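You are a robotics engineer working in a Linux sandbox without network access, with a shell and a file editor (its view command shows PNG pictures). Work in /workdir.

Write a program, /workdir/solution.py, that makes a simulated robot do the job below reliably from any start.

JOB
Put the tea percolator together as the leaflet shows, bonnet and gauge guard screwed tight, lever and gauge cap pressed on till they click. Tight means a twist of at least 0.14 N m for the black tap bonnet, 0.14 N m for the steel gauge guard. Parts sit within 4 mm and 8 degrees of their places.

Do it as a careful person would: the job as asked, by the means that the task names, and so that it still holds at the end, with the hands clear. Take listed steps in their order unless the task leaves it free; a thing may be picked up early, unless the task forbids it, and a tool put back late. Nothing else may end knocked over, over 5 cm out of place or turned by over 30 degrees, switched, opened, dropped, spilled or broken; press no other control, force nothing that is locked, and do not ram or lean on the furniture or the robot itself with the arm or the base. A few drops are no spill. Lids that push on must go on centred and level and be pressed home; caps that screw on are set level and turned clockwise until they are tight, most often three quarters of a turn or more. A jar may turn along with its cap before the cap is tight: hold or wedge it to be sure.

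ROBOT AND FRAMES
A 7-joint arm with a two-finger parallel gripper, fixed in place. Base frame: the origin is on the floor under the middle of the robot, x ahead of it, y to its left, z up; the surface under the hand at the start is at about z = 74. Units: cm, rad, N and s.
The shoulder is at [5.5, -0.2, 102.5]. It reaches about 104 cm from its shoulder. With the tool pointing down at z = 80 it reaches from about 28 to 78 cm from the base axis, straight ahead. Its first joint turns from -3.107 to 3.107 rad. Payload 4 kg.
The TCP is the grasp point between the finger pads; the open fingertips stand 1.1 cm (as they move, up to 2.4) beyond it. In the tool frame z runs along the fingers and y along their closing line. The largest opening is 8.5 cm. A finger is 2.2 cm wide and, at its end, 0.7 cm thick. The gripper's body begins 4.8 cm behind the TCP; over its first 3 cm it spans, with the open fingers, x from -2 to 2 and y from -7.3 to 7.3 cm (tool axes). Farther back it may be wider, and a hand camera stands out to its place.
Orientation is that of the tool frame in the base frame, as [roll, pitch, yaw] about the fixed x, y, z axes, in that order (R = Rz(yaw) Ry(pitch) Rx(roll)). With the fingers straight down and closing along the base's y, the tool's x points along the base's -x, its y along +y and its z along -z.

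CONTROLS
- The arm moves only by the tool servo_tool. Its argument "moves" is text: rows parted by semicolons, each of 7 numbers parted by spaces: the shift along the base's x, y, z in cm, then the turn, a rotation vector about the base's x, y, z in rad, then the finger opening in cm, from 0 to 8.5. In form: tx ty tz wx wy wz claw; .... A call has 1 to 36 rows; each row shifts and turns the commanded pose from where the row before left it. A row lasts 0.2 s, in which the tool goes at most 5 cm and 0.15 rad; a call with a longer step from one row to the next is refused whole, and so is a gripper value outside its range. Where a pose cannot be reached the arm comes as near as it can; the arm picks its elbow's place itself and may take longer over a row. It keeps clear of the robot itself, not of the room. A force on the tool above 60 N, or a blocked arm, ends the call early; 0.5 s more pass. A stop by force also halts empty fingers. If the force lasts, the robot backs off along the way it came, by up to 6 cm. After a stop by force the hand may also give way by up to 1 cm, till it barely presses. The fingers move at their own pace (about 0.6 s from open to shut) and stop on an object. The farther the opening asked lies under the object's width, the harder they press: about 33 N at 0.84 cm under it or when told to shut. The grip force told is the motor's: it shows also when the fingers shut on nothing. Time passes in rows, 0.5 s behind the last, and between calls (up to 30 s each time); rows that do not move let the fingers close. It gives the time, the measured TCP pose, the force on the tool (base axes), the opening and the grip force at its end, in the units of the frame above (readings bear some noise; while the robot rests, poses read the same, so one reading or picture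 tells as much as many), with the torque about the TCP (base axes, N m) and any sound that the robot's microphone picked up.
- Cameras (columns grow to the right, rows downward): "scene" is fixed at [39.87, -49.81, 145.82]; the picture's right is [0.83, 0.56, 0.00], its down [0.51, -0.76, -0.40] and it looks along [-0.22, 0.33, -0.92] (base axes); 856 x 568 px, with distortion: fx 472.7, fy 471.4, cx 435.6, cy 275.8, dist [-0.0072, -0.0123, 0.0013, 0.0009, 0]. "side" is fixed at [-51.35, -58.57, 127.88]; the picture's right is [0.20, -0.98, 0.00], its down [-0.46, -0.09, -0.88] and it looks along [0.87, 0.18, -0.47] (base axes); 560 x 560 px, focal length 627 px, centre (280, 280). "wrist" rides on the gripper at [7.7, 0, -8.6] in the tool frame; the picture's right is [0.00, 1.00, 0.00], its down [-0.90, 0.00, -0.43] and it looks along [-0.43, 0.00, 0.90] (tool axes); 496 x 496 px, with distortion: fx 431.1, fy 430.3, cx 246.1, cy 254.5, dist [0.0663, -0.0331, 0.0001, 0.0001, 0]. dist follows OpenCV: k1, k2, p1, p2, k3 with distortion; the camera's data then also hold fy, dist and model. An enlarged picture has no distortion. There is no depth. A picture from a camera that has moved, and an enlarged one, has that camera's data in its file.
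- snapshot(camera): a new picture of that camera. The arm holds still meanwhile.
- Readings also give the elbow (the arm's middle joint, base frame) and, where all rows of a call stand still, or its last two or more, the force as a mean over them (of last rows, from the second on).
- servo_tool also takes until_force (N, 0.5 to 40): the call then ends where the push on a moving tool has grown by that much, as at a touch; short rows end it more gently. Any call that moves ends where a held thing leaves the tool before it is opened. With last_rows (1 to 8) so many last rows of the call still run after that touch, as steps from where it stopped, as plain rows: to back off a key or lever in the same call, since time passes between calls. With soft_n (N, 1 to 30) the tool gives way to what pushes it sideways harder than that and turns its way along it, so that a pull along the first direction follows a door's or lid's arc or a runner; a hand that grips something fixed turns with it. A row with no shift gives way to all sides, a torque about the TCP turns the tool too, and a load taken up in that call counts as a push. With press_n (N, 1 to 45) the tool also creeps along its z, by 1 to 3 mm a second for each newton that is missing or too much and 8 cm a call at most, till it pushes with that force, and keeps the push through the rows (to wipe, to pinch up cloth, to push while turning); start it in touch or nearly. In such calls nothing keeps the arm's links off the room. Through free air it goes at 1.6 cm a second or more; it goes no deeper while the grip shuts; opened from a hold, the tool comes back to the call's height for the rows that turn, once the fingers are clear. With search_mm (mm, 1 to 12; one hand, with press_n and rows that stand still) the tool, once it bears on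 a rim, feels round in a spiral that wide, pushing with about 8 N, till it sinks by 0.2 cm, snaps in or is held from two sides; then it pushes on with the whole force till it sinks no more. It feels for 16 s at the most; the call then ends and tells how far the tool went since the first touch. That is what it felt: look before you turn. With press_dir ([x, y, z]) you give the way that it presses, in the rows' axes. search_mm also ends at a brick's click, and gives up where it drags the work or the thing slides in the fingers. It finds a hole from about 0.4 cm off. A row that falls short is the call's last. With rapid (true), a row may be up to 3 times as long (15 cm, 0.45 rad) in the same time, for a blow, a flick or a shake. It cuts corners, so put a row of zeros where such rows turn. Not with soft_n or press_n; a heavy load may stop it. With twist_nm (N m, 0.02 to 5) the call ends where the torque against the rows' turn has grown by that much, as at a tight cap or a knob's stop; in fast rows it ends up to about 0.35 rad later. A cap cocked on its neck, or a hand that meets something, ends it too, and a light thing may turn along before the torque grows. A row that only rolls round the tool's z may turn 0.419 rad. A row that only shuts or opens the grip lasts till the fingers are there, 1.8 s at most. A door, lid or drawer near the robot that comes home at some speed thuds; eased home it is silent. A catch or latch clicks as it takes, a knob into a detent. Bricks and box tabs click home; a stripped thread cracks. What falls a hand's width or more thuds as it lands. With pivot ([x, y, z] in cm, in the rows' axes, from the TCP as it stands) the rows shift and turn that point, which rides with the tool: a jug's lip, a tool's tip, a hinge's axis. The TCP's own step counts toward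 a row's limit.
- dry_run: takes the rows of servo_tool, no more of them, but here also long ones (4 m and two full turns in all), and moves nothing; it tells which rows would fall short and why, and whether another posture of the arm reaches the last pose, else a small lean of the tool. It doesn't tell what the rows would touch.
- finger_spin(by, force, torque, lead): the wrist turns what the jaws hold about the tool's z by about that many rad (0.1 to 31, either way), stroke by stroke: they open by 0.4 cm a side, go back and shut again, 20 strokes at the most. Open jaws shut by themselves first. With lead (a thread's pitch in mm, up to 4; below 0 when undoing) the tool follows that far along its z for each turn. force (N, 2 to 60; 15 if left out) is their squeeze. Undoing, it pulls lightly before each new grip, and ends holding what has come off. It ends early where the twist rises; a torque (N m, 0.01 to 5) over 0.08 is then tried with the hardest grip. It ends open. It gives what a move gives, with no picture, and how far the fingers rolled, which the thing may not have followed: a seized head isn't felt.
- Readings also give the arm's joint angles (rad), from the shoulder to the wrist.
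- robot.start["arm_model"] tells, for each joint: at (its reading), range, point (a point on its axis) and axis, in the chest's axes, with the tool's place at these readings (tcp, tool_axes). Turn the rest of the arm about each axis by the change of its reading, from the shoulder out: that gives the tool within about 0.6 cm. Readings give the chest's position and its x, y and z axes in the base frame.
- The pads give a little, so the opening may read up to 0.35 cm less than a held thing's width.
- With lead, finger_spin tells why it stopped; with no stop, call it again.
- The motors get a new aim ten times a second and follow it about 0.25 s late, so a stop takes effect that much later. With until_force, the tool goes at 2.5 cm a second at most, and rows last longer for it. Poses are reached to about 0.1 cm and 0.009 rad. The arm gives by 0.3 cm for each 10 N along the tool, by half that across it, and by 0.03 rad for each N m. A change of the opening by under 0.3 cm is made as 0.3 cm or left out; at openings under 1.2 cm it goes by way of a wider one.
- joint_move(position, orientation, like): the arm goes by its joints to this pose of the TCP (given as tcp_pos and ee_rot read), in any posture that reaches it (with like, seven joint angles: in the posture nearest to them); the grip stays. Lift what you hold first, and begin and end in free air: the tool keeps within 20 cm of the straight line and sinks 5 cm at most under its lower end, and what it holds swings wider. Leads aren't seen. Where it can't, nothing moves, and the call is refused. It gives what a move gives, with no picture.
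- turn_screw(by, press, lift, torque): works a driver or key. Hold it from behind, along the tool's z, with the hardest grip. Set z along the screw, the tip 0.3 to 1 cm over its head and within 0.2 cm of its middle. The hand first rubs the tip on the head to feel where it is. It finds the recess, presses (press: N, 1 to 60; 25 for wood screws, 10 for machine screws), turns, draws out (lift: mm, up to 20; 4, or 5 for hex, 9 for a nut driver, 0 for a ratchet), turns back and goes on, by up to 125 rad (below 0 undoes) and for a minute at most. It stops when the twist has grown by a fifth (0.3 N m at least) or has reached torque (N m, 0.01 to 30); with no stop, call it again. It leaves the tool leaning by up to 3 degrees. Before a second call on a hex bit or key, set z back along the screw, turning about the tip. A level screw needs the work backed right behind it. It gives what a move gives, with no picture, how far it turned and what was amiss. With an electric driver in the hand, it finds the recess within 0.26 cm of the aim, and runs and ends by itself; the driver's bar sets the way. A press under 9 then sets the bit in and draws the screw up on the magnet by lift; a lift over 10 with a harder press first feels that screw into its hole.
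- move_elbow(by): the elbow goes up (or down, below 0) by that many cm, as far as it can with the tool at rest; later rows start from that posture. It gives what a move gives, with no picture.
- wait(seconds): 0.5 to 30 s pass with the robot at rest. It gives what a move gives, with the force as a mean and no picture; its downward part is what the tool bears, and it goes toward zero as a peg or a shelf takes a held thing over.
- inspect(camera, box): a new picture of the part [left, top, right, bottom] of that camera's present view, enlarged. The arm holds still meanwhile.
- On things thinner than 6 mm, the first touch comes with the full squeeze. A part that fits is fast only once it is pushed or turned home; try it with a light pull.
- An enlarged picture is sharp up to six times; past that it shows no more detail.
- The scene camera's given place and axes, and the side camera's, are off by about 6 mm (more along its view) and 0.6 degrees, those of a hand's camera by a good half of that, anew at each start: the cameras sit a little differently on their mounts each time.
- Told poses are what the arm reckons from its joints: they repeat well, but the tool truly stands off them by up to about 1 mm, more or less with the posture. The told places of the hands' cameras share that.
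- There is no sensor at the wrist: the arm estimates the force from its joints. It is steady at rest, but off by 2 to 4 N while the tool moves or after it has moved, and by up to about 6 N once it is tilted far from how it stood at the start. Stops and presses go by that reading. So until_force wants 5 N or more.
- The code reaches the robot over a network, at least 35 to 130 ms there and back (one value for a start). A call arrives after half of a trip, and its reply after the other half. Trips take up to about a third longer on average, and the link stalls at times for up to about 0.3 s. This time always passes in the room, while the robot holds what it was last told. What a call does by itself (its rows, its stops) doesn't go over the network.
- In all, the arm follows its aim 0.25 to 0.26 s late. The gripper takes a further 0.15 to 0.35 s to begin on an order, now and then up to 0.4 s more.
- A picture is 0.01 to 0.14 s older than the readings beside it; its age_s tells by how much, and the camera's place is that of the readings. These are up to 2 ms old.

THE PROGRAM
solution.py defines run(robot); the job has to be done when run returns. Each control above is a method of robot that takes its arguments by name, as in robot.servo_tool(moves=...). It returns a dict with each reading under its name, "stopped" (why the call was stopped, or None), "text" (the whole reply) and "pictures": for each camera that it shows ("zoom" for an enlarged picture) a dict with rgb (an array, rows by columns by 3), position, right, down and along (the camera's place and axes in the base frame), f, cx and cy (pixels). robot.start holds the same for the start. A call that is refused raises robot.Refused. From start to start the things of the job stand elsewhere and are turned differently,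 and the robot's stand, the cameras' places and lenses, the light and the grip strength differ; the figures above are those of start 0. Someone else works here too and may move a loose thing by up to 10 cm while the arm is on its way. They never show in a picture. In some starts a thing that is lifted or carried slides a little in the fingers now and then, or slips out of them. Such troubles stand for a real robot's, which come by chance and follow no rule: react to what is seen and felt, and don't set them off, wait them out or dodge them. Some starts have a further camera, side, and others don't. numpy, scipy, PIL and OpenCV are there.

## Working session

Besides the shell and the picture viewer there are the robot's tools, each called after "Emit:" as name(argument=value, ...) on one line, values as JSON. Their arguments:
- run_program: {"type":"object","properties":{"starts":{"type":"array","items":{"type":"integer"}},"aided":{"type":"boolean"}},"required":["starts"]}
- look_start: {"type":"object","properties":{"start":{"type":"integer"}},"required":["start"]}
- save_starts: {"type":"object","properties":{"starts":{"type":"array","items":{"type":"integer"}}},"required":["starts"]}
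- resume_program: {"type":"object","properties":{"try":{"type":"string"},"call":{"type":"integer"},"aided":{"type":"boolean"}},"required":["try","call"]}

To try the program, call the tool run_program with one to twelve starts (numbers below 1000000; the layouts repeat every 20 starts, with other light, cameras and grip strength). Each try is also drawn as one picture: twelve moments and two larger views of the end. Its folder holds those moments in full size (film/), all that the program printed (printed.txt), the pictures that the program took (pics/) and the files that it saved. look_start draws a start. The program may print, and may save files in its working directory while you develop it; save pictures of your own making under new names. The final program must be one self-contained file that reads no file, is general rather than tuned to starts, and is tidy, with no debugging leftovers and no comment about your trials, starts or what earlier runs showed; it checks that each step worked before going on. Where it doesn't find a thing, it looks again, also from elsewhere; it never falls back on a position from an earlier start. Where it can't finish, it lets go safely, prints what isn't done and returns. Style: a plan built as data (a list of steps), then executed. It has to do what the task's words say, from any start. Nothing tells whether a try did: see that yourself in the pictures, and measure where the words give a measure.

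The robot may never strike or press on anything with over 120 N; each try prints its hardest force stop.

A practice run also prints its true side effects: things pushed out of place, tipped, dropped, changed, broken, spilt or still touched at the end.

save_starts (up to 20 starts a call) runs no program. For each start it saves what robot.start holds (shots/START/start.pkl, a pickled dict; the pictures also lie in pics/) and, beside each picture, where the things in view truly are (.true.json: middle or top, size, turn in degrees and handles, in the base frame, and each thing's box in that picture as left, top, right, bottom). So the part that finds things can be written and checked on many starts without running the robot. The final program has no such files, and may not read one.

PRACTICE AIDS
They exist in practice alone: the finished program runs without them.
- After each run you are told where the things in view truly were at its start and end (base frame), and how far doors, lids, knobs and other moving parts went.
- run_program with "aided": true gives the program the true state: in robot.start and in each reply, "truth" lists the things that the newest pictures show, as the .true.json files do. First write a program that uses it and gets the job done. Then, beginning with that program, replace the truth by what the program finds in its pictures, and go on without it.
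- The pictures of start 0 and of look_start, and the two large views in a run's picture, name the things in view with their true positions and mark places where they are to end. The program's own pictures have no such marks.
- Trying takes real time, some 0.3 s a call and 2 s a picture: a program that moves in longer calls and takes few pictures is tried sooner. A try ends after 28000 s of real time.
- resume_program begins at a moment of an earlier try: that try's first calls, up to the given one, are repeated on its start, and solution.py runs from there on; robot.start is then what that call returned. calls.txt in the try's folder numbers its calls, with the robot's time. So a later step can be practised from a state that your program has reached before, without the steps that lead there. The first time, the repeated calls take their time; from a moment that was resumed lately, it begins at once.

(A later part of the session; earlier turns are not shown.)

```bash
cd /workdir; cat src/f_job.py
```

```text
@dataclass
class Step:
    """One step of the leaflet. Heights are those of the part's foot over the table."""
    part: str
    socket: str             # the socket of the body that it goes into, if any
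    guide: str              # the fitted part that it goes into or onto, if any
    mouth: float            # the height at which it meets its place
    seat: float             # the height at which it is home
    grip: float             # how far over its foot the fingertips are
    width: float            # its width there
    squeeze: float = .9     # how much narrower than that the fingers are told to shut
    finish: str = 'set'
    push: float = 0.


PLAN = [
    Step('drip pan', 'tap', '', 1.2, .8, .85, 5.6),
    Step('valve cup', 'tap', '', 12.2, 10.2, 2.2, 1.94, .5),
    Step('plunger', '', 'valve cup', 13.2, 11, 3.2, .8, .5),
    Step('bonnet', 'tap', 'plunger', 14.4, 11.2, .6, 4, finish='screw'),
    Step('lever', '', 'plunger', 16.6, 14, 3.2, .98, finish='click', push=24),
    Step('seal', 'gauge', '', 11.85, 11.2, .85, 1.2, .4),
    Step('guard', 'gauge', '', 12.8, 10.8, 8, 2.06, finish='screw'),
    Step('tube', '', 'guard', 19.8, 12.8, 7.3, 1.2, .4),
    Step('cap', '', 'guard', 21.4, 18.9, .3, 2.8, finish='click', push=16),
    Step('stem', 'well', '', 8.9, 8, 10.8, 1),
    Step('basket', '', 'stem', 20.8, 15.5, 2, 1.8),
    Step('cover', '', 'stem', 20.8, 18.9, .9, 2.16),
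    Step('lid', '', 'body', 22.5, 21.7, 3, 3.15, push=8),
]
# The flat ring round each socket: its place along the pipe, its radii and its height.
SOCKETS = {'tap': (TAP, 1.19, 1.595, 12.2), 'gauge': (GAUGE, .775, 1., 11.85), 'well': (POT, 2.89, 3.3, 8.9)}
TABLE, TRAY = 74., .4
THREAD, TURNS, STROKE = .6, 3, 5.4      # a thread's depth and turns; how far the wrist turns at a time
TIGHT = .3                              # N m, with room for the noise of the arm's reading
ATTEMPTS = 6
DOWN = [0, 0, -1]


@dataclass
class Grip:
    """A way to hold a part: the tool's pose in the part's frame, the width held, and how awkward it is."""
    p: np.ndarray
    R: np.ndarray
    width: float
    cost: float = 0.

    @property
    def opening(self):
        return min(self.width + 1.6, 8.5)

    def on(self, thing):
        return thing.p + thing.R @ self.p, thing.R @ self.R


def grips(step):
    """The ways to hold an upright part. The pan is held near an end, with the hand leaning clear of the tap."""
    tip, ways = fingertip(step.width), []
    if step.part == 'drip pan':
        for end, out, lean in product((1, -1), (3.6, 4., 4.4), np.radians([10, 14, 18, 24, 30])):
            p = 0, end * (out + tip * np.sin(lean)), step.grip + tip * np.cos(lean) + 1.1 * np.sin(lean)
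            ways.append(Grip(np.array(p), tool(-end * np.pi / 2, -lean), step.width))
        return ways
    turns = range(0, 360, 15) if SHAPES[step.part].round else (90, 270)
    for azimuth, lean in product(np.radians(turns), np.radians([0, 10, -10, 17, -17, 24, -24, 32, -32])):
        R = tool(azimuth, lean)
        p = (step.grip + .7 * abs(np.sin(lean))) * UP - R @ (.4 * np.sign(lean), 0, tip)
        ways.append(Grip(p, R, step.width, 1.2 * abs(lean)))
    return ways


def leaning_grips(thing, way, angle):
    """The ways to hold a fallen part that let it be turned by `angle`, its top rising from the side `way`."""
    shape, skin, ways = thing.shape, thing.skin(), []
    Q, heights = turn(turn(way * UP) @ (0, -angle, 0)), np.arange(.05, shape.height, .1)
    spine, radii = thing.p + np.outer(heights, thing.R[:, 2]), shape.radius_at(heights)
    for share, flip, along, past in product((.33, .42, .5, .58, .67), (0, 1), np.linspace(0, 1, 11), (-.4, -.1, .3, .8)):
        R = tool(way + flip * np.pi, (1 - 2 * flip) * share * angle)
        tips = thing.p + along * shape.height * thing.R[:, 2] + past * R[:, 2]
        x, _, z = ((spine - tips) @ R).T
        covered = radii[(np.abs(x) < 1.1) & (z < 0) & (z > -3.4)]
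        width = 2 * covered.max(initial=0)
        contact = .1 * np.sum(covered > max(width / 2 - .17, 0))
        if contact < .7:
            continue
        p, opening = tips - fingertip(width) * R[:, 2], width + 1.6
        gaps = [(turned @ p)[2] - (skin @ turned[2]).min() - hand_depths(turned @ R, width) for turned in (np.eye(3), Q)]
        if all(gap.min() > .12 and gap[12:].min() > 2.2 for gap in gaps) and room(skin, p, R, opening) > .35:
            cost = .8 * share - .5 * min(contact, 1.8) - .5 * min(np.min(gaps), .6)
            ways.append(Grip(thing.local(p), thing.R.T @ R, width, cost))
    return sorted(ways, key=lambda grip: grip.cost), Q


class Job:
    def __init__(self, robot):
        self.robot, self.arm = robot, Arm(robot)
        self.loose, self.fitted = {}, {}    # the things whose pose is known
        self.last = {}                      # where each part was last known to be
        self.bumps = []                     # points at which the fingers met something
        self.bench = []                     # free places on the tray
        self.held = self.grip = self.origin = None

    @property
    def body(self):
        return self.fitted['body']

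    # Getting about

    def things(self, but=None):
        return [thing for name, thing in {**self.loose, **self.fitted}.items() if name != but]

    def obstacles(self, near, but=None):
        points = np.vstack([thing.skin() for thing in self.things(but)] + self.bumps)
        return points[np.linalg.norm((points - near)[:, :2], axis=1) < 16 + .8 * (points[:, 2] - TABLE)]

    def cruise(self):
        """The TCP's height at which the hand and what it holds pass over everything."""
        top = max([TABLE + RIM] + [thing.p[2] + thing.shape.height for thing in self.things()])
        return top + 3.5 + max(2.4, np.linalg.norm(self.held.p) if self.held else 0)

    def go(self, p, R=None, **options):
        if self.arm.move(p, R, **options)['stopped']:
            raise Trouble('the arm is stopped on its way')

    def travel_over(self, p, R, opening=None):
        """Goes up, and round the base to a place over p."""
        arm, height = self.arm, self.cruise()
        if arm.p[2] < height - .5:
            self.go(arm.within_reach(np.r_[arm.p[:2], height], arm.R))
        arm.opening = arm.opening if opening is None else opening
        over = arm.within_reach(np.r_[p[:2], max(p[2], height)], R)
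        if arm.swing(over, R)['stopped']:
            raise Trouble('the arm is stopped on its way')
        if not arm.at(over, R):
            LOG.say('JUMP', over, arm.p, arm.q)  #DEV
            self.go(arm.within_reach(np.r_[arm.p[:2], height + 8], arm.R))
            arm.jump(arm.within_reach(np.r_[p[:2], height + 8], R), R)

    def descend(self, p, R):
        if np.linalg.norm(self.arm.p - p) > .3:
            self.go(p, R)
        if not self.arm.at(p, R):
            raise Trouble('the arm does not get there')

    def travel(self, p, R, opening=None):
        self.travel_over(p, R, opening)
        self.descend(p, R)

    def look_down(self, point, height):
        p, R = self.arm.overhead(np.r_[point[:2], TABLE + height])
        self.travel(self.arm.within_reach(p, R), R, 8.5)

    def look_at(self, point, azimuth):
        """Goes close over a point, with the camera on the side `azimuth`."""
        points, R = self.obstacles(point), tool(azimuth)
        p = self.arm.within_reach(point + 9 * UP, R)
        if np.linalg.norm(self.body.local(p)[:2]) < 7:
            p[2] = max(p[2], TABLE + RIM + 6)
        opening = 8.5 if room(points, p, R, 8.5) > 1.2 else 4
        while min(room(points, p + rise * UP, R, opening) for rise in (0, 3, 6)) < 1.2:
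            p = p + .5 * UP
        self.travel(p, R, opening)

    # Finding the body and the places on it

    def find_body(self):
        rim = circle(7.6, RIM - .1, 240)
        scene = Shot(self.robot.snapshot(camera='scene')['pictures']['scene'])
        guesses = [self.body.p] if self.fitted else []
        guesses += [p for p, _, _ in Area([scene], (40, 0), 60, .2).candidates(rim, TABLE, 1)]
        for guess in guesses + [turn(azimuth * UP) @ (50, 0, 0) for azimuth in (0, -.7, .7, -1.4, 1.4)]:
            for _ in range(2):
                self.look_down(guess * (1 - 7 / np.hypot(*guess[:2])), 46)
                shot = self.arm.snapshot()
                (p, _, score), = Area([shot], shot.eye, 22, .08).candidates(rim, TABLE, 1)
                moved, guess = np.linalg.norm((p - guess)[:2]), p
                if moved < 4 or score < .5:
                    break
            poses = [Thing(BODY, p, turn(yaw * UP)) for yaw in np.radians(np.arange(0, 360, 1.5))]
            shares = [shot.match(placed(BODY.edges, body.p, body.R), 2)[2].mean() for body in poses]
            body, share = find_near([shot], poses[np.argmax(shares)], .2, self.things('body'), spin=.03)
            LOG.say('body', score, max(shares), np.sort(shares)[-12], share, body.p, np.degrees(heading(body.R[:, 0])))  #DEV
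            if score > .5 and share > .35:
                before = self.fitted.setdefault('body', body)
                for name, thing in self.fitted.items():
                    self.fitted[name] = Thing(thing.shape, body.p + body.R @ before.local(thing.p),
                                              body.R @ before.R.T @ thing.R)
                return
        raise Trouble('the body is not found')

    def check_body(self):
        """Makes sure that the body still stands there, if the hand camera sees enough of it past the held part."""
        shot, others = self.arm.snapshot(), self.things('body') + [self.held_thing()]
        LOG.say('moved?', len(seen_edges(self.body, shot, others)), find_near([shot], self.body, .4, others)[1])  #DEV
        if len(seen_edges(self.body, shot, others)) > 90 and find_near([shot], self.body, .4, others)[1] < .45:
            raise Trouble('the body has been moved')

    def measure(self, step):
        """Looks at the step's place from two sides. Gives where the part is to enter and where it is to end."""
        arm, guide, outline, entries, ends = self.arm, self.fitted.get(step.guide), [], [], []
        if step.socket:
            along, inner, outer, height = SOCKETS[step.socket]
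            ring = top = self.body.p + self.body.R @ (along, 0, height)
            outline += list(top + circle(outer, 0)[:, :3])
        if guide:
            top = guide.p + guide.shape.height * UP
            outline += [point for point in guide.skin() if point[2] > top[2] - 4]
        for side in (1, -1):
            self.look_at(top, heading(side * self.body.R[:, 1]))
            shot = arm.zoom(outline, .9)
            if step.socket:
                ends.append(find_ring([shot], ring, inner, outer, .7))
            if guide:
                found, share = find_near([shot], guide, .6, self.things(step.guide))
                LOG.say('guide', step.guide, found.p, found.p - guide.p, share)  #DEV
                if share < .3:
                    raise Trouble(f'the {step.guide} is not seen in its place')
                entries.append(found.p)
        entries, ends = entries or ends, ends or entries
        LOG.say('bias', step.part, (ends[1] - ends[0]) / 2 @ arm.R, (entries[1] - entries[0]) / 2 @ arm.R, 'mean', np.mean(entries, 0), np.mean(ends, 0), 'true', LOG.site(self.body.local(ends[0])[0]))  #DEV
        if max(np.linalg.norm(a - b) for a, b in (entries, ends)) > (.5 if self.last else .9):
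            raise Trouble('its place is not seen clearly')
        if not self.last:
            arm.swivel_camera(ends[1], (ends[0] - ends[1]) / 2)
        return [np.r_[np.mean(found, 0)[:2], TABLE] for found in (entries, ends)]

    # Finding the parts

    def missing(self):
        return [step.part for step in PLAN if step.part not in self.loose and step.part not in self.fitted]

    def view(self, centre, across=0.):
        """Pictures of the table round a place, from two points above it."""
        shots, way = [], turn((self.arm.outward(centre) + across) * UP)[:, 0]
        for offset in (4, -7):
            self.look_down(centre + offset * way, 44)
            shots.append(self.arm.panorama())
        return shots

    def trays(self):
        return [self.body.p + self.body.R @ (4, y, 0) for y in (-28, 28)]

    def survey(self):
        """Finds the parts that stand upright on the trays beside the body."""
        for across in 0, np.pi / 2:
            areas = [Area(self.view(centre, across), centre, 25, .08) for centre in self.trays() if self.missing()]
            for name in sorted(self.missing(), key=lambda name: -SHAPES[name].radius - SHAPES[name].height / 4):
                score, thing = best(area.find(SHAPES[name], TABLE + TRAY, self.things()) for area in areas)
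                LOG.say('found', name, score, thing and thing.p, LOG.error(name, thing))  #DEV
                if score > .42:
                    self.loose[name] = thing
        self.last = dict(self.loose, body=self.body)

    def scrutinise(self, name, guess, span):
        """Looks closely from three sides at where a part may be. Gives its pose, if it is there."""
        shots, heights, half = [], guess.skin()[:, 2], guess.shape.reach + span
        for side in 0, 2.1, -2.1:
            self.look_at(np.r_[guess.middle[:2], heights.max()], self.arm.outward(guess.middle) + side)
            shots.append(self.arm.zoom(guess.middle, half))
        found = find_anyhow(guess.shape, shots, np.r_[guess.middle[:2], heights.min()], half, self.things())
        score, thing = best(found + [(0., None)])
        LOG.say('close', name, [(round(s, 2), round(np.degrees(t.tilt))) for s, t in found], thing and thing.middle, LOG.error(name, thing))  #DEV
        if thing: LOG.draw(shots, [placed(seen_edges(thing, s, self.things()), thing.p, thing.R) for s in shots], 'close')  #DEV
        if score < .45:
            return None
        plumb = np.pi * round(thing.tilt / np.pi)
        return thing.tipped_to(plumb) if abs(thing.tilt - plumb) * thing.shape.reach < .25 else thing

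    def hunches(self, step):
        """Where a lost part may be: in the body if it was lost there, near where it last was, then anywhere."""
        shape, last = SHAPES[step.part], self.last.get(step.part)
        if last and self.body.local(last.middle)[2] > step.seat and abs(self.body.local(last.middle)[1]) < 4:
            yield Thing(shape, np.r_[last.middle[:2], TABLE + step.seat]), 3
        near = [(last.middle, across) for across in (0, np.pi / 2)] if last else []
        around = [self.body.p + self.body.R @ (x, y, 0) for x, y in product((18, -14), (0, -24, 24))]
        for centre, across in near + [(centre, 0) for centre in self.trays() + around]:
            floor = np.r_[centre[:2], TABLE + TRAY]
            found = find_anyhow(shape, self.view(centre, across), floor, 20, self.things())
            LOG.say('wide', step.part, [(round(s, 2), np.round(t.middle, 1).tolist()) for s, t in found[:5]], LOG.true(step.part))  #DEV
            for _, thing in ranked((score - np.linalg.norm(thing.middle - floor) / 120, thing) for score, thing in found
< truncated lines 282-368 >
... arm.R * (1, 0, 1), arm.R.T @ thing.R), thing
        if thing.tilt > .5:
            self.held = Thing(thing.shape, (thing.p - arm.p) @ arm.R, self.held.R)
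        LOG.held = name  #DEV
        self.lift(3)

    def lift(self, height):
        if self.arm.move(self.arm.aim_p + height * UP, step=1.5, until_force=15)['stopped']:
            self.arm.move(rest=3)
            if self.holding():
                self.held = None
                raise Trouble('it is caught')
            raise Trouble('it has slipped out')

    def take(self, step, end):
        """Takes an upright part. Gives the pose in which it is to end: at any turn, or in line with the body."""
        name, thing, seat = step.part, self.loose[step.part], end + step.seat * UP
        if thing.shape.round:
            turns = [turn(yaw * UP) @ thing.tipped_to(0).R for yaw in np.radians(range(0, 360, 15))]
        else:
            turns = [turn(np.pi * UP * (self.body.R[:, 0] @ thing.R[:, 0] < 0)) @ self.body.R]
        grip, goal = self.choose(name, [(grip, [Thing(thing.shape, seat, R) for R in turns]) for grip in grips(step)])
        p, R = grip.on(thing)
        self.travel_over(p, R, grip.opening)
        self.check_neighbours()
        self.descend(np.r_[p[:2], thing.p[2] + thing.shape.height + 7], R)
        found, share = self.examine(name, thing, .7)
        if share < .33:
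            del self.loose[name]
            raise Trouble('it is not where it was')
        self.grasp(step, found, grip)
        return goal

    def check_grip(self, step):
        """Makes sure that the part is still held, and follows it if it has slid in the fingers."""
        if not self.holding():
            raise Trouble('it has slipped out')
        arm, held = self.arm, self.held_thing()
        shot = arm.zoom(held.skin(), 1.5)
        found, share = find_held(shot, held)
        t = LOG.true(step.part)  #DEV
        LOG.say('in hand', step.part, (found.p - held.p) @ arm.R, np.degrees(turn_between(held.R, found.R)) @ arm.R[:, 1], share, 'true offset', t and (t['centre'] - held.middle) @ arm.R, t and t['tilt'], 'w', arm.width, arm.reply['gripper_force'])  #DEV
        LOG.held_at(shot, step.part, held)  #DEV
        LOG.draw([shot], [placed(seen_edges(found, shot), found.p, found.R)], 'held')  #DEV
        if share > .3 and np.linalg.norm(found.p - held.p) > .25:
            print('SLID', step.part, np.round((found.middle - held.middle) @ arm.R, 2), t and np.round((t['centre'] - held.middle) @ arm.R, 2), t and t['tilt'], '#', LOG.n)  #DEV
            self.held = Thing(held.shape, (found.p - arm.p) @ arm.R, arm.R.T @ found.R)

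    # Setting a part down

    def pose_for(self, p, R):
        """The tool's pose that puts the held part's foot at p, turned by R."""
        R = R @ self.held.R.T
        return p - R @ self.held.p, R

    def held_thing(self):
        return Thing(self.held.shape, self.arm.p + self.arm.R @ self.held.p, self.arm.R @ self.held.R)

    def level(self):
        """The height of the held part's foot over the table."""
        return self.held_thing().p[2] - TABLE

    def open_hand(self, margin=1.):
        self.arm.move(opening=max(self.arm.opening, self.grip.width + margin), rest=3)
        self.held = None

    def put_down(self, step, place):
        p, R = self.pose_for(place.p, place.R)
        self.travel(p + 4 * UP, R)
        self.check_grip(step)
        p, R = self.pose_for(place.p, place.R)
        self.arm.move(p - 1.5 * UP, R, step=.4, until_force=6)
        self.relax()
        self.open_hand(1.4)
        LOG.held = None  #DEV
        self.last[step.part] = place
        self.go(self.arm.p + 5 * UP, step=1.5)

    def stand_up(self, step):
        """Turns a fallen part onto its foot, or from its top onto its side, and sets it on the bench."""
        name, thing, ways = step.part, self.loose[step.part], []
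        angle = thing.tilt if thing.tilt < 2.1 else thing.tilt - np.pi / 2
        free = [p for p in self.bench
                if np.linalg.norm((self.obstacles(p, name) - p)[:, :2], axis=1).min(initial=9) > thing.shape.radius + 1]
        sides = [heading(thing.R[:, 2])] if thing.tilt < 3 else np.radians(range(0, 360, 30))
        for side in sides:
            grips, Q = leaning_grips(thing, side, angle)
            turned = [thing.moved(spin=turn_between(np.eye(3), turn(yaw * UP) @ Q)) for yaw in np.radians(range(0, 360, 20))]
            goals = [goal.moved(p - np.r_[goal.middle[:2], goal.skin()[:, 2].min()]) for goal in turned for p in free]
            ways += [(grip, goals) for grip in grips[:120 // len(sides)] if goals]
        if not ways:
            raise Stuck('it has fallen and cannot be stood up')
        grip, goal = self.choose(name, ways)
        p, R = grip.on(thing)
        self.travel(p + 6 * UP, R, grip.opening)
        self.grasp(step, thing, grip)
        self.put_down(step, goal)

    # Fitting a part

    def carry(self, step, goal, entry):
        """Brings the held part to just over its place. The pan comes in from the side, under the tap."""
        arm, p, aside = self.arm, entry + (step.mouth + .4) * UP, np.zeros(3)
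        if step.part == 'drip pan':
            aside = np.r_[(self.pose_for(p, goal.R)[0] - p)[:2], 0]
            aside *= 9 / np.linalg.norm(aside)
        if np.linalg.norm(self.held_thing().p - p) > 7:
            over, R = self.pose_for(p + aside + (6 if aside.any() else 3.5) * UP, goal.R)
            self.travel_over(over, R)
            self.check_body()
            self.descend(over, R)
            self.check_grip(step)
            if aside.any():
                arm.move(*self.pose_for(p + aside, goal.R), step=1, until_force=8)
        arm.move(*self.pose_for(p, goal.R), step=1., rest=1, until_force=8)

    def press(self, force):
        self.arm.move(rest=8, press_n=force, press_dir=DOWN)
        self.relax()

    def relax(self):
        """Takes back the push that the arm still exerts."""
        self.arm.aim_p = self.arm.p - .03 * max(self.arm.force[2] - 1.5, 0) * UP
        self.arm.move(self.arm.p)

    def lower(self, step, goal, entry, end):
        """Lowers the part into its place. Where it stands on the edge it is lifted and tried a little aside."""
        arm, stop = self.arm, step.seat + THREAD * (step.finish == 'screw')
        depth = stop - (.1 if step.squeeze < .9 and not step.guide else .5)
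        for x, y in (0, 0), (.2, 0), (-.2, 0), (0, .2), (0, -.2), (.4, 0), (-.4, 0):
            aside = tool(heading(arm.R[:, 0])) @ (x, y, 0)
            start = entry + aside + (step.mouth + .4) * UP
            if x or y:
                self.lift(step.mouth + .4 - self.level())
            arm.settle(*self.pose_for(start, goal.R))
            arm.move(arm.aim_p + end + aside + depth * UP - start, step=.3, until_force=6)
            LOG.say('touch', step.part, self.held_thing().p - end, stop)  #DEV
            if self.level() > stop + .2 or not self.holding():
                self.check_grip(step)
            if self.level() > stop + .2:
                self.press(11)
                LOG.say('NUDGED', step.part, self.held_thing().p - end, stop)  #DEV
            if self.level() < stop + .38:
                return
        raise Trouble('it does not go in')

    def click(self, step):
        for force in step.push, 1.4 * step.push:
            self.press(force)
            LOG.say('pressed', step.part, self.held_thing().p - TABLE * UP, self.arm.heard)  #DEV
            if any('snap' in sound or 'click' in sound for sound in self.arm.heard):
                return
        raise Trouble('it does not click')

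    def roll(self, angle, swing, drop=0., **options):
        """Turns the hand clockwise about the vertical while it sinks by `drop`. Gives the angle and the twist."""
        arm, before, n = self.arm, heading(self.arm.R[:, 0]), int(np.ceil(abs(angle) / swing))
        reply = arm.send([[0, 0, -drop / n, 0, 0, -angle / n, arm.opening]] * n, **options)
        twist = TIGHT if reply['stopped'] else reply['moment'][2]
        return angle / 2 + wrap(before - heading(arm.R[:, 0]) - angle / 2), twist

    def regrip(self, step, tips, azimuth):
        """Lets go of a part on its thread and grips it again, upright, with the fingertips at `tips`."""
        arm, p = self.arm, tips + fingertip(step.width) * UP
        arm.move(opening=step.width + .9, rest=3)
        if arm.R[2, 2] > -.998:
            arm.move(p + .3 * UP, tool(heading(arm.R[:, 0])))
        angle = arm.winding(p, arm.R) - wrap(azimuth - arm.outward(p))
        if abs(angle) > .02:
            self.roll(angle, .41)
        arm.move(p, tool(azimuth), step=2)
        arm.settle(p, tool(azimuth))
        arm.move(opening=0, rest=3)

    def screw(self, step, end):
        """Spins the part down its thread stroke by stroke, then turns it slowly until the twist stays high."""
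        arm, full, turned, twists = self.arm, TURNS * 2 * np.pi, 0., [0.]

        def tips(angle):
            return end + (step.seat + step.grip + THREAD * max(1 - angle / full, 0)) * UP

        square = arm.R[2, 2] < -.998 and arm.p[2] - fingertip(step.width) - tips(0)[2] < .2
        left = arm.winding(arm.p, arm.R) + STROKE / 2 if square else 0
        while turned < full - .5 or min(twists[-3:]) < TIGHT:
            if step.part == 'guard' and turned > full + 1:
                break
            if len(twists) > 70:
                raise Stuck('it jams on its thread' if turned < full - .5 else 'it does not get tight')
            if left < .3:
                self.regrip(step, tips(turned), arm.outward(end) + STROKE / 2)
                left = STROKE
            free = turned < full - 1.2
            angle = min(left, full - .9 - turned) if free else .3
            got, twist = self.roll(angle, .3 if free else .05, (tips(turned) - tips(turned + angle))[2], twist_nm=.35)
            turned, left = turned + got, 0 if free and got < .3 else left - got
            twists.append(twist)
            LOG.say('stroke', got, twist, turned / 2 / np.pi, arm.p[2] - tips(full)[2] - fingertip(step.width), arm.reply['gripper_force'])  #DEV
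        if step.part == 'guard':
            self.tighten_guard(step, end)

    def tighten_guard(self, step, end):
        """The guard is too slim to be tightened by its top: the fingers reach down it and press on its collar."""
        facing = heading(-self.body.R[:, 0]) + .45
        self.regrip(step, end + (step.seat + step.grip) * UP, facing)
        for _ in range(10):
            self.regrip(step, end + (step.seat + 2.2) * UP, facing)
            self.arm.move(rest=8, press_n=26)
            twists = [self.roll(.2, .05, twist_nm=.4, press_n=26)[1] for _ in range(4)]
            LOG.say('hard', twists, self.arm.p - end)  #DEV
            self.relax()
            if min(twists[1:]) >= TIGHT:
                return
        raise Stuck('it does not get tight')

    def release(self, step, goal):
        """Lets go of a part and makes sure that it sits in its place."""
        arm, name = self.arm, step.part
        self.open_hand()
        self.fitted[name] = self.last[name] = goal
        if name == 'drip pan':
            self.go(arm.aim_p + 1.5 * UP)
            self.go(arm.aim_p + np.r_[(arm.p - goal.p)[:2] * 1.8, 2])
        else:
            self.go(np.r_[arm.aim_p[:2], goal.p[2] + goal.shape.height + 6])
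        across = arm.R[:, 0] @ self.body.R[:, 1]
        if step.socket == 'gauge' and abs(across) < .9:
            self.look_at(goal.p + goal.shape.height * UP, heading(np.copysign(1, across) * self.body.R[:, 1]))
        found, share = self.examine(name, goal, .5)
        LOG.held = None  #DEV
        if step.finish == 'set' and (share < .25 or np.linalg.norm(found.p - goal.p) > .35):
            del self.fitted[name]
            raise Trouble('it is not seen in its place')
        self.fitted[name] = found if share > .25 else goal

    def perform(self, step):
        for other in PLAN:
            if other.part in self.missing():
                self.search(other)
        if not self.bench:
            pan = self.last['drip pan']
            self.bench = [np.r_[(pan.p + y * pan.R[:, 1])[:2], TABLE + TRAY] for y in (-3, 0, 3)]
        for _ in range(3):
            if self.loose[step.part].tilt > .6:
                self.stand_up(step)
                found = self.scrutinise(step.part, self.last[step.part], 3)
                if not found:
                    raise Trouble('it has rolled away')
                self.loose[step.part] = found
        entry, end = self.measure(step)
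        goal = self.take(step, end)
        self.carry(step, goal, entry)
        self.arm.heard.clear()
        self.lower(step, goal, entry, end)
        if step.finish == 'screw':
            self.screw(step, end)
        elif step.finish == 'click':
            self.click(step)
        elif step.push:
            self.press(step.push)
        self.release(step, goal)

    def let_go(self, step, put_back):
        """Frees the hand after trouble: what it holds goes back to where it came from."""
        arm = self.arm
        arm.move(rest=3)
        try:
            if put_back and self.held and self.holding():
                self.lift(max(step.mouth + 1 - self.level(), .5))
                self.put_down(step, self.origin)
        except Trouble as why:
            print(f'{step.part}: {why}')
        if self.held:
            self.last[step.part] = self.held_thing()
            print('DROPPED', step.part, np.round(self.arm.p, 1), self.arm.heard, '#', LOG.n)  #DEV
        LOG.held = None  #DEV
        if self.grip:
            self.open_hand(1.6)
        arm.move(arm.p + 4 * UP)

    def do(self, step):
        for attempt in range(ATTEMPTS):
            LOG.say('STEP', step.part, attempt, 'real', time.time() - LOG.t0)  #DEV
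            try:
                if attempt or not self.last:
                    self.find_body()
                if not self.last:
                    self.measure(step)
                    self.survey()
                return self.perform(step)
            except Trouble as why:
                print(f'{step.part}: {why}; trying again')
                LOG.say('TROUBLE', why, '#', LOG.n)  #DEV
                self.let_go(step, True)
                if step.part in self.fitted:
                    return
        raise Stuck('it keeps going wrong')

    def run(self):
        self.arm.calibrate()
        for number, step in enumerate(PLAN):
            try:
                self.do(step)
            except Stuck as why:
                print(f'{step.part}: {why}. Not done:', ', '.join(rest.part for rest in PLAN[number:]))
                self.let_go(step, False)
                break
        self.arm.move(self.arm.within_reach(np.r_[self.arm.p[:2], self.cruise() + 4], self.arm.R))


def run(robot):
    robot = LOG.wrap(robot)  #DEV
    job = Job(robot)
    job.run()
    LOG.final(job)  #DEV
```

```bash
cd /workdir; sed -n 278,372p src/f_job.py
```

```text
            floor = np.r_[centre[:2], TABLE + TRAY]
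            found = find_anyhow(shape, self.view(centre, across), floor, 20, self.things())
            LOG.say('wide', step.part, [(round(s, 2), np.round(t.middle, 1).tolist()) for s, t in found[:5]], LOG.true(step.part))  #DEV
            for _, thing in ranked((score - np.linalg.norm(thing.middle - floor) / 120, thing) for score, thing in found
                                   if score > max(.3, .6 * found[0][0]))[:4]:
                yield thing, 1.5

    def search(self, step):
        """Looks for a part that has been moved or has fallen."""
        tried = []
        for guess, span in self.hunches(step):
            if all(np.linalg.norm(guess.middle - place) > 1.5 for place in tried):
                tried.append(guess.middle)
                thing = self.scrutinise(step.part, guess, span)
                if thing:
                    self.loose[step.part] = self.last[step.part] = thing
                    return
        raise Stuck('it is not found')

    def check_neighbours(self):
        """Forgets the loose parts that the hand camera should show but does not."""
        shot, known = self.arm.snapshot(), len(self.loose)
        for name, thing in list(self.loose.items()):
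            others = self.things(name)
            if shot.unhidden(thing.skin()[::3]).mean() > .8 and len(seen_edges(thing, shot, others)) > 30:
                found, share = find_near([shot], thing, .4, others)
                LOG.say('neighbour', name, share, colour_match(found, [shot], others), LOG.error(name, found))  #DEV
                if share * colour_match(found, [shot], others) < .15:
                    del self.loose[name]
        if len(self.loose) < known:
            raise Trouble('something has been moved')

    def examine(self, name, thing, span, rise=.01):
        """Takes a close picture of a thing. Gives its pose and how well it shows."""
        shot, others = self.arm.zoom(thing.skin(), span + .3), self.things(name)
        found, share = find_near([shot], thing, span, others, rise, 1e-4 if thing.shape.round else .05)
        LOG.say('examine', name, found.p, found.p - thing.p, np.degrees(heading(found.R[:, 0])), share, 1, LOG.error(name, found))  #DEV
        LOG.draw([shot], [placed(seen_edges(found, shot, others), found.p, found.R)], name)  #DEV
        return found, share

    # Taking a part

    def merit(self, p, R, opening, points, wanted):
        """How good a pose is for the hand: room round it and above it, and a wrist that is not wound up."""
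        if self.arm.stretch(p + 7 * UP, R) > .98:
            return -20.
        wrist = abs(self.arm.winding(p, R))
        space = min(room(points, p + rise * UP, R, opening) for rise in (0, 4, 8)) if len(points) else wanted
        return min(space, wanted) - .05 * wrist - 3 * (wrist > 2.6)

    def choose(self, name, ways):
        """Of the grips, each with its goals, the grip and goal that leave the hand most room at both ends."""
        thing, known, options = self.loose[name], {}, []
        here, there = self.obstacles(thing.p, name), self.obstacles(ways[0][1][0].p, name)
        if name == 'drip pan':
            there = there[there[:, 2] > TABLE + 3]
        takings = ranked((self.merit(*grip.on(thing), grip.opening, here, 1.2) - grip.cost, grip, goals)
                         for grip, goals in ways)
        for taking, grip, goals in takings:
            if options and taking + 1.2 < best(options)[0]:
                break
            for goal in goals:
                p, R = grip.on(goal)
                key = tuple(np.round(np.r_[p, R.ravel(), grip.width], 2))
                if key not in known:
                    known[key] = self.merit(p, R, grip.width + 1, there, .8)
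                options.append((taking + known[key] - .03 * np.linalg.norm(turn_between(thing.R, goal.R)), grip, goal))
        for score, grip, goal in ranked(options)[:300]:
            if score > -10 and all(self.arm.posture(*grip.on(end)) is not None for end in (thing, goal)):
                LOG.say('choose', name, score, grip.cost, grip.p, grip.width, *[(round(np.degrees(heading(np.cross(grip.on(e)[1][:, 1], -UP)))), round(np.degrees(np.arcsin(grip.on(e)[1][2, 0])))) for e in (thing, goal)])  #DEV
                return grip, goal
        raise Stuck('it is out of reach')

    def holding(self):
        return -.55 < self.arm.width - self.grip.width < .4 and self.arm.reply['gripper_force'] > 3

    def grasp(self, step, thing, grip):
        """Comes down round a part, shuts the fingers on it and lifts it a little."""
        arm, name = self.arm, step.part
        self.last[name], self.grip = thing, grip
        del self.loose[name]
        if arm.move(*grip.on(thing), step=1, rest=1, until_force=10)['stopped']:
            self.bumps += [arm.p + arm.R @ (0, side * (grip.opening / 2 + .5), fingertip(grip.opening))
                           for side in (1, -1)]
            raise Trouble('the fingers meet something')
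        if self.examine(name, thing, .3, .1)[1] < .3:
            raise Trouble('it is not between the fingers')
        arm.move(opening=grip.width - step.squeeze, rest=4)
        if not self.holding():
            raise Trouble('it is not in the fingers')
        self.held, self.origin = Thing(thing.shape, (thing.p - arm.p) @ arm.R * (1, 0, 1), arm.R.T @ thing.R), thing
        if thing.tilt > .5:
            self.held = Thing(thing.shape, (thing.p - arm.p) @ arm.R, self.held.R)
        LOG.held = name  #DEV
        self.lift(3)
```

```bash
cd /workdir; cat src/a_base.py src/b_shapes.py src/z_log.py
```

```text
"""Puts the tea percolator together in the order of its leaflet. Units: cm, rad, N."""
from dataclasses import dataclass, field
from itertools import product

import cv2
import numpy as np
from scipy.optimize import least_squares
from scipy.spatial.transform import Rotation

UP = np.array([0., 0., 1.])


class Trouble(Exception):
    """Something did not go as it should; the step may be tried again."""


class Stuck(Exception):
    """A step cannot be finished."""


def ranked(scored):
    return sorted(scored, key=lambda item: -item[0])


def best(scored):
    return ranked(scored)[0]


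def turn(vector):
    return Rotation.from_rotvec(vector).as_matrix()


def turn_between(start, end):
    return Rotation.from_matrix(end @ start.T).as_rotvec()


def wrap(angle):
    return (angle + np.pi) % (2 * np.pi) - np.pi


def heading(vector):
    return np.arctan2(vector[1], vector[0])


def tool(azimuth, lean=0.):
    """Fingers down, the hand camera on the side `azimuth`, the hand leaning to that side."""
    return turn(azimuth * UP) @ turn([0, lean, 0]) @ np.diag([1., -1, -1])


# An outline is an array of edge points, each with the edge's direction.

def line(a, b, n=12):
    a, b = np.array(a, float), np.array(b, float)
    along = (np.arange(n)[:, None] + .5) / n
    return np.hstack([a + along * (b - a), np.tile((b - a) / np.linalg.norm(b - a), (n, 1))])


def circle(r, z, n=48):
    t = (np.arange(n) + .5) / n * 2 * np.pi
    return np.stack([r * np.cos(t), r * np.sin(t), z + 0 * t, -np.sin(t), np.cos(t), 0 * t], 1)


def polygon(corners, n=12):
    return np.vstack([line(a, b, n) for a, b in zip(corners, corners[1:] + corners[:1])])


def rectangle(x, y, z, n=12):
    return polygon([(x, y, z), (-x, y, z), (-x, -y, z), (x, -y, z)], n)


def placed(outline, p, R=np.eye(3)):
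    return np.hstack([outline[:, :3] @ R.T + p, outline[:, 3:] @ R.T])


def sight_lines(points, eye):
    """Points on the way from each point to the eye."""
    ray = eye - points
    ray /= np.linalg.norm(ray, axis=1, keepdims=True)
    return points[:, None] + ray[:, None] * np.geomspace(.06, 16, 48)[:, None]


@dataclass
class Shape:
    """A turned part, as (radius, height) from its foot up, with further rings and edges on it."""
    profile: list
    rings: list = ()
    edges: np.ndarray = field(default_factory=lambda: np.zeros((0, 6)))
    tint: tuple = (.31, .36)        # the shares of red and of blue in its colour
    round: bool = True

    @property
    def height(self):
        return max(self.profile[-1][1], self.edges[:, 2].max(initial=0))

    @property
    def radius(self):
        return max(max(r for r, _ in self.profile), np.hypot(*self.edges[:, :2].T).max(initial=0))

    @property
    def reach(self):
        return np.hypot(self.radius, self.height / 2)

    def radius_at(self, height):
        r, z = np.array(self.profile).T
        return np.interp(height, z + 1e-4 * np.arange(len(z)), r, 0, 0)

    def holds(self, points):
        return np.hypot(points[..., 0], points[..., 1]) < self.radius_at(points[..., 2]) - .012

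    def all_edges(self, eye):
        edges = [circle(r, z) for r, z in [*self.profile, *self.rings]] + [self.edges]
        for (r0, z0), (r1, z1) in zip(self.profile, self.profile[1:]):
            if z1 - z0 > .5:
                cosine = (r0 + (eye[2] - z0) * (r1 - r0) / (z1 - z0)) / (np.hypot(*eye[:2]) + 1e-6)
                for side in (1, -1) if abs(cosine) < .98 else ():
                    a = heading(eye) + side * np.arccos(cosine)
                    out = np.array([np.cos(a), np.sin(a), 0])
                    edges.append(line(r0 * out + z0 * UP, r1 * out + z1 * UP, int(min(24, 4 + 5 * (z1 - z0)))))
        return np.vstack(edges)

    def outline(self, eye):
        """The edges that show from `eye`, in the shape's own frame."""
        edges = self.all_edges(eye)
        return edges[~self.holds(sight_lines(edges[:, :3], eye)).any(1)]

    def skin(self):
        rings = [circle(r0 + t * (r1 - r0), z0 + t * (z1 - z0), int(12 + 8 * max(r0, r1)))
                 for (r0, z0), (r1, z1) in zip(self.profile, self.profile[1:])
                 for t in np.linspace(0, 1, 2 + int(np.hypot(r1 - r0, z1 - z0)))]
        return np.vstack(rings + [self.edges])[:, :3]

    def rests(self):
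        """The turns in which it may come to rest, each with the height of its middle."""
        def height(R):
            return R[2, 2] * self.height / 2 - (self.skin() @ R[2]).min()

        lying = [min((turn((0, tilt, 0)) @ turn(roll * UP) for tilt in np.radians(range(88, 102))), key=height)
                 for roll in np.arange(1 if self.round else 4) * np.pi / 4]
        turns = [np.eye(3)] if self.radius > 4 else [np.eye(3), turn((0, np.pi, 0)), *lying]
        return [(R, height(R)) for R in turns]


class Lever(Shape):
    """A cone with a flat blade on it, whose faces look along x."""

    def holds(self, points):
        x, y, z = np.abs(points[..., 0]), np.abs(points[..., 1]), points[..., 2]
        return super().holds(points) | ((x < .4) & (y < .85 + .1 * (z - 2.7)) & (z > 2.7) & (z < 6.1))


class Pan(Shape):
    """A flat box with slats across it, long along y."""

    def holds(self, points):
        return (np.abs(points - UP) < (2.7, 5.4, .95)).all(-1)

    def outline(self, eye):
        return self.edges


def blade():
    sides = [line((x, .9 * s, 2.8), (x, 1.25 * s, 5.8), 12) for x in (-.47, .47) for s in (1, -1)]
    return np.vstack(sides + [rectangle(.47, .95, 6.2, 10)])


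def pan_rim(x, y, r):
    corner = placed(circle(r, 2, 28)[:7], (x - r, y - r, 0))
    quarter = np.vstack([corner, line((x, 0, 2), (x, y - r, 2), 7), line((0, y, 2), (x - r, y, 2), 6)])
    return np.vstack([quarter * (a, b, 1, a, b, 1) for a in (1, -1) for b in (1, -1)])


SHAPES = {
    'drip pan': Pan([(0, 0), (0, 2)], edges=np.vstack([pan_rim(2.79, 5.49, .8), pan_rim(2.52, 5.22, .55)]), round=False),
    'valve cup': Shape([(.8, 0), (.97, .3), (.97, 3)], [(.79, 3)]),
    'plunger': Shape([(.6, 0), (.6, 2), (.4, 2), (.4, 5.45), (.3, 5.6)], tint=(.44, .19)),
    'bonnet': Shape([(2, 0), (2, 2.16), (1.86, 2.53)], [(.47, 2.75), (1.66, 0)]),
    'lever': Lever([(1.2, 0), (.93, 2.7)], edges=blade(), tint=(.6, .2), round=False),
    'seal': Shape([(.52, 0), (.6, .11), (.61, 1.46), (.5, 1.6)], [(.29, 1.6)], tint=(.54, .16)),
    'guard': Shape([(1.5, 0), (1.49, 1.56), (1.05, 1.89), (1.03, 8.94), (.97, 9)], [(.84, 9)], tint=(.27, .4)),
    'tube': Shape([(.6, 0), (.6, 8.5), (.52, 8.6)], [(.39, 8.6)], tint=(.28, .37)),
    'cap': Shape([(1.4, 0), (1.41, 1.24), (1.15, 2.8), (.9, 3.1)], [(1.07, 0)], tint=(.16, .57)),
    'stem': Shape([(2.4, 0), (2.4, .44), (.5, 1.37), (.5, 7.3), (1.1, 7.3), (1.1, 7.5), (.5, 7.5), (.5, 12.58),
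                   (.38, 12.8)]),
    'basket': Shape([(4.52, .3), (4.52, 4)], [(4.41, 4), (.9, 4), (.56, 4)]),
    'cover': Shape([(4.7, .4), (4.7, .55), (1.08, .6), (1.08, 2.4), (.9, 2.6)]),
    'lid': Shape([(7.8, 1.16), (1.56, 2.85), (1.6, 4.57), (1.31, 4.9)]),
}

# The body's frame stands on the table under the pot's axis, its x along the pipe toward the tap.
POT, GAUGE, TAP = 0., 11.65, 17.75
RIM = 22.5


@dataclass
class Thing:
    shape: Shape
    p: np.ndarray
    R: np.ndarray = field(default_factory=lambda: np.eye(3))

    def local(self, points):
        return (points - self.p) @ self.R

    def skin(self):
        return self.shape.skin() @ self.R.T + self.p

    @property
    def middle(self):
        return self.p + self.R[:, 2] * self.shape.height / 2

    @property
    def tilt(self):
        return np.arccos(np.clip(self.R[2, 2], -1, 1))

    def moved(self, shift=0., spin=(0, 0, 0)):
        """The thing shifted, and turned about its middle."""
        R = turn(spin) @ self.R
        return Thing(self.shape, self.middle + shift - R[:, 2] * self.shape.height / 2, R)

    def tipped_to(self, tilt):
        level = np.cross(UP, self.R[:, 2])
        return self.moved(spin=level / (np.linalg.norm(level) + 1e-9) * (tilt - self.tilt))


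class Body(Shape):
    """The pot with its handles, its pipe and the plate under it."""

    def holds(self, points):
        x, y, z = points[..., 0], points[..., 1], points[..., 2]
        r = np.hypot(x, y)
        return (((r < 7.55) & ((r > 7.1) | (z < 7.9)) & (z < RIM - .2))
                | ((np.hypot(x - TAP, y) < 1.6) & (z > 8.5) & (z < 12.1))
                | ((np.hypot(y, z - 9.8) < .7) & (x > 7.5) & (x < TAP)))

    def skin(self):
        posts = [Shape([(r, low), (r, high)]).skin() + (x, 0, 0)
                 for x, r, low, high in ((POT, 7.7, 0, RIM), (TAP, 1.7, 7, 12.2), (GAUGE, 1, 8, 11.85))]
        handles = [rectangle(2.6, 10.95, z, 24)[:, :3] for z in (17.5, 19.5)]
        return np.vstack(posts + handles + [self.edges[:, :3]])


def body_edges():
    plate = [line((8, y, .6), (21.2, y, .6), 24) for y in (-6.1, 6.1)] + [line((21.35, -6, .6), (21.35, 6, .6), 24)]
    pipe = [line((GAUGE + 1.1, y, 9.8), (TAP - 1.8, y, 9.8), 10) for y in (-.8, .8)]
    sockets = [placed(circle(r, z, 24), (x, 0, 0)) for x, r, z in ((TAP, 1.6, 12.2), (TAP, 1.19, 12.2), (GAUGE, 1, 11.85))]
    return np.vstack(plate + pipe + sockets)


BODY = Body([(7.67, RIM - .15)], [(3.3, 8.9), (2.89, 8.9)], body_edges())


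def fingertip(width):
    """How far the fingertips stand beyond the TCP."""
    return 2.4 - 5.83 + np.sqrt(5.83 ** 2 - (width / 2 - .55) ** 2)


def hand_boxes(width):
    """The hand as boxes (low corner, high corner) in the tool frame."""
    g, tip, elbow = width / 2, fingertip(width), min(6.1 + .2 * width, 7.4)
    finger = [((-1.1, g, tip - 3.75), (1.1, g + .68, tip)),
              ((-.75, g, tip - 3.75), (.75, g + 1.35, tip - .65)),
              ((-1.35, g, tip - 5.6), (1.35, g + 3, tip - 3.9)),
              ((-.6, g, tip - 7.5), (.6, (g + 3.6 + elbow) / 2, tip - 5.3)),
              ((-.6, g, -9.3), (.6, elbow, tip - 7.3)),
              ((-2, g, -10.3), (2, max(g + 1.4, 3), tip - 6.1))]
    other = [((x0, -y1, z0), (x1, -y0, z1)) for (x0, y0, z0), (x1, y1, z1) in finger]
    rest = [((-2, -4.4, -10.3), (2, 4.4, -4.8)), ((-3.75, -3.75, -35), (3.75, 3.75, -10.3)),
            ((-5.45, -1.7, -12.1), (-3.2, 1.7, -8.45)), ((6.4, -2.2, -11.7), (9.6, 2.2, -8.5)),
            ((3.7, -1.5, -12.8), (7, 1.5, -10.3)), ((0, -4.5, -16.6), (7.5, 4.5, -14)),
            ((-5.5, -5.5, -38), (5.5, 5.5, -24))]
    return np.array(finger + other + rest)


def room(points, p, R, width):
    """The least distance between the hand and the points."""
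    boxes, local = hand_boxes(width), ((points - p) @ R)[:, None]
    outside = np.maximum(boxes[:, 0] - local, local - boxes[:, 1])
    return (np.linalg.norm(np.maximum(outside, 0), axis=2) + np.minimum(outside.max(2), 0)).min()


def hand_depths(R, width):
    """How far below the TCP each of the hand's boxes reaches."""
    return -(hand_boxes(width) * R[2]).min(1).sum(1)


def pad_edges(width):
    gap, root = width / 2 + .017, fingertip(width) - 3.72
    edges = []
    for s in (1, -1):
        edges += [line((x, s * y, root + start), (x, s * y, root + 3), 16)
                  for x, y, start in ((1.1, gap + .154, .1), (1.1, gap + .661, .1), (-1.1, gap, .9))]
        edges += [line((1.1, s * (gap + y), z), (1.1, s * (gap + .61), z), 8)
                  for y, z in ((.05, root + 3.409), (.2, root))]
    return np.vstack(edges)


import pickle, time
np.set_printoptions(suppress=True, linewidth=220, precision=3)
class Log:
    def __init__(s): s.f = None; s.n = 0; s.k = 0; s.truth = {}; s.shots = []; s.t0 = time.time(); s.quiet = False; s.held = None; s.last_stop = ''
    def say(s, *a):
        if s.quiet: return
        if s.f is None: s.f = open('log.txt', 'w')
        print(*[np.round(x, 3) if isinstance(x, (float, np.floating)) else x for x in a], file=s.f, flush=True)
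    def call(s, kind, arm, options, n):
        r = arm.reply
        if r['stopped']: s.last_stop = r['stopped'][:200]
        skip = ('clock','tcp_pos','ee_rot','contact_force','moment','width','gripper_force','joint angles','elbow','chest position','chest axes',"joints allow a turn about the tool's z of")
        extra = [l for l in r['text'].split('\n') if l.split(':')[0] not in skip and l.strip() and l != r['stopped']]
        s.say('  ', '#%d' % s.n, kind, n, options or '', np.round(arm.p, 2), 'err', np.round(arm.p - arm.aim_p, 2), np.round(turn_between(arm.aim_R, arm.R), 3), 'F', r['contact_force'], 'M', r['moment'], 'w', r['width'], r['gripper_force'], 'q7', round(arm.q[6], 2), 't', r['clock'], *(['|', str(r['stopped']).split('; the commanded pose')[0], extra] if extra or r['stopped'] else []))
    def shot(s, shot, pic):
        if s.quiet: return
        shot.n = s.n
        cv2.imwrite(('pano%03d.jpg' if 'position' not in pic else 'z%03d.jpg') % s.n, np.clip(shot.rgb, 0, 255).astype(np.uint8)[..., ::-1], [cv2.IMWRITE_JPEG_QUALITY, 95])
        s.shots.append(dict({k: v for k, v in pic.items() if k != 'rgb'}, n=s.n, truth={k: (v.get('centre'), v.get('yaw'), v.get('tilt'), v['n']) for k, v in s.truth.items()}, eye=shot.eye, axes=shot.axes, hand=shot.hand))
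        pickle.dump(s.shots, open('shots.pkl', 'wb'))
    def draw(s, shots, outlines, name):
        if s.quiet: return
        ims = []
        for shot, E in zip(shots, outlines):
            im = (255 * (shot.rgb / 255) ** .7).astype(np.uint8)
            for u in shot.pixels(E[:, :3]):
                if np.abs(u).max() < 5000: cv2.circle(im, tuple(np.round(u * 8).astype(int)), 7, (0, 255, 0), -1, cv2.LINE_AA, 3)
            ims.append(im)
        cv2.imwrite('o%03d_%s.jpg' % (s.n, name.replace(' ', '_')), np.hstack(ims)[..., ::-1])
    def wrap(s, robot):
        log = s
        class Proxy:
            start = robot.start; Refused = robot.Refused
            def __getattr__(self, name):
                def call(**k):
                    r = getattr(robot, name)(**k); log.n += 1; log.note(r); return r
                return call
        s.note(robot.start); return Proxy()
    def note(s, r):
        t = r.get('truth')
        if t:
            if isinstance(t, dict): t = t.get('things', [])
            for th in t:
                old = s.truth.get(th['name'])
                if old and 'tray' not in th['name'] and not (s.held and s.held.split()[-1] == th['name'].split()[-1]) and 'centre' in th and (np.linalg.norm(np.subtract(old['centre'], th['centre'])) > .25 or abs(old.get('tilt', 0) - th.get('tilt', 0)) > 2):
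                    s.say('MOVED', th['name'], old['centre'], old.get('yaw'), old.get('tilt'), '#%d' % old['n'], '->', th['centre'], th.get('yaw'), th.get('tilt'), '#%d' % s.n)
                s.truth[th['name']] = dict(th, n=s.n)
    def true(s, name):
        for k, v in s.truth.items():
            if k.split()[-1] == name.split()[-1]: return v
    def error(s, name, thing):
        t = s.true(name)
        return t and thing and 'err %s tilt %s' % (np.round(thing.middle - t['centre'], 2), t['tilt'])
    def site(s, along):
        t = s.true('percolator')
        if t: return np.array(t['centre'][:2]) + (along - 6.75) * turn(np.radians(t['yaw'] + 270) * UP)[:2, 0]
    def held_at(s, shot, name, held):
        s.shots[-1]['held'] = (name, held.p, held.R); pickle.dump(s.shots, open('shots.pkl', 'wb'))
    def final(s, job):
        job.robot.snapshot(camera='scene'); job.arm.snapshot()
        t = s.true('percolator')
        out = ''
        if t:
            R = turn(np.radians(t['yaw'] + 270) * UP); p = np.r_[t['centre'][:2], 74] - 6.75 * R[:, 0]
            for i, step in enumerate(PLAN):
                u = s.true(step.part)
                if not u: continue
                d = (np.r_[u['centre'][:2], u['foot_top_z'][0]] - p) @ R - ((TAP, GAUGE, POT)[(i > 4) + (i > 8)], 0, step.seat)
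                yaw = 0 if SHAPES[step.part].round else (u['yaw'] - t['yaw'] + 90) % 180 - 90
                if np.linalg.norm(d) > .25 or u['tilt'] > 3 or abs(yaw) > 3: out += '%s %s tilt %s yaw %s age %d; ' % (step.part, np.round(d, 2), u['tilt'], yaw, s.n - u['n'])
        print('real', round(time.time() - s.t0), 'calls', s.n, out)
LOG = Log()
```

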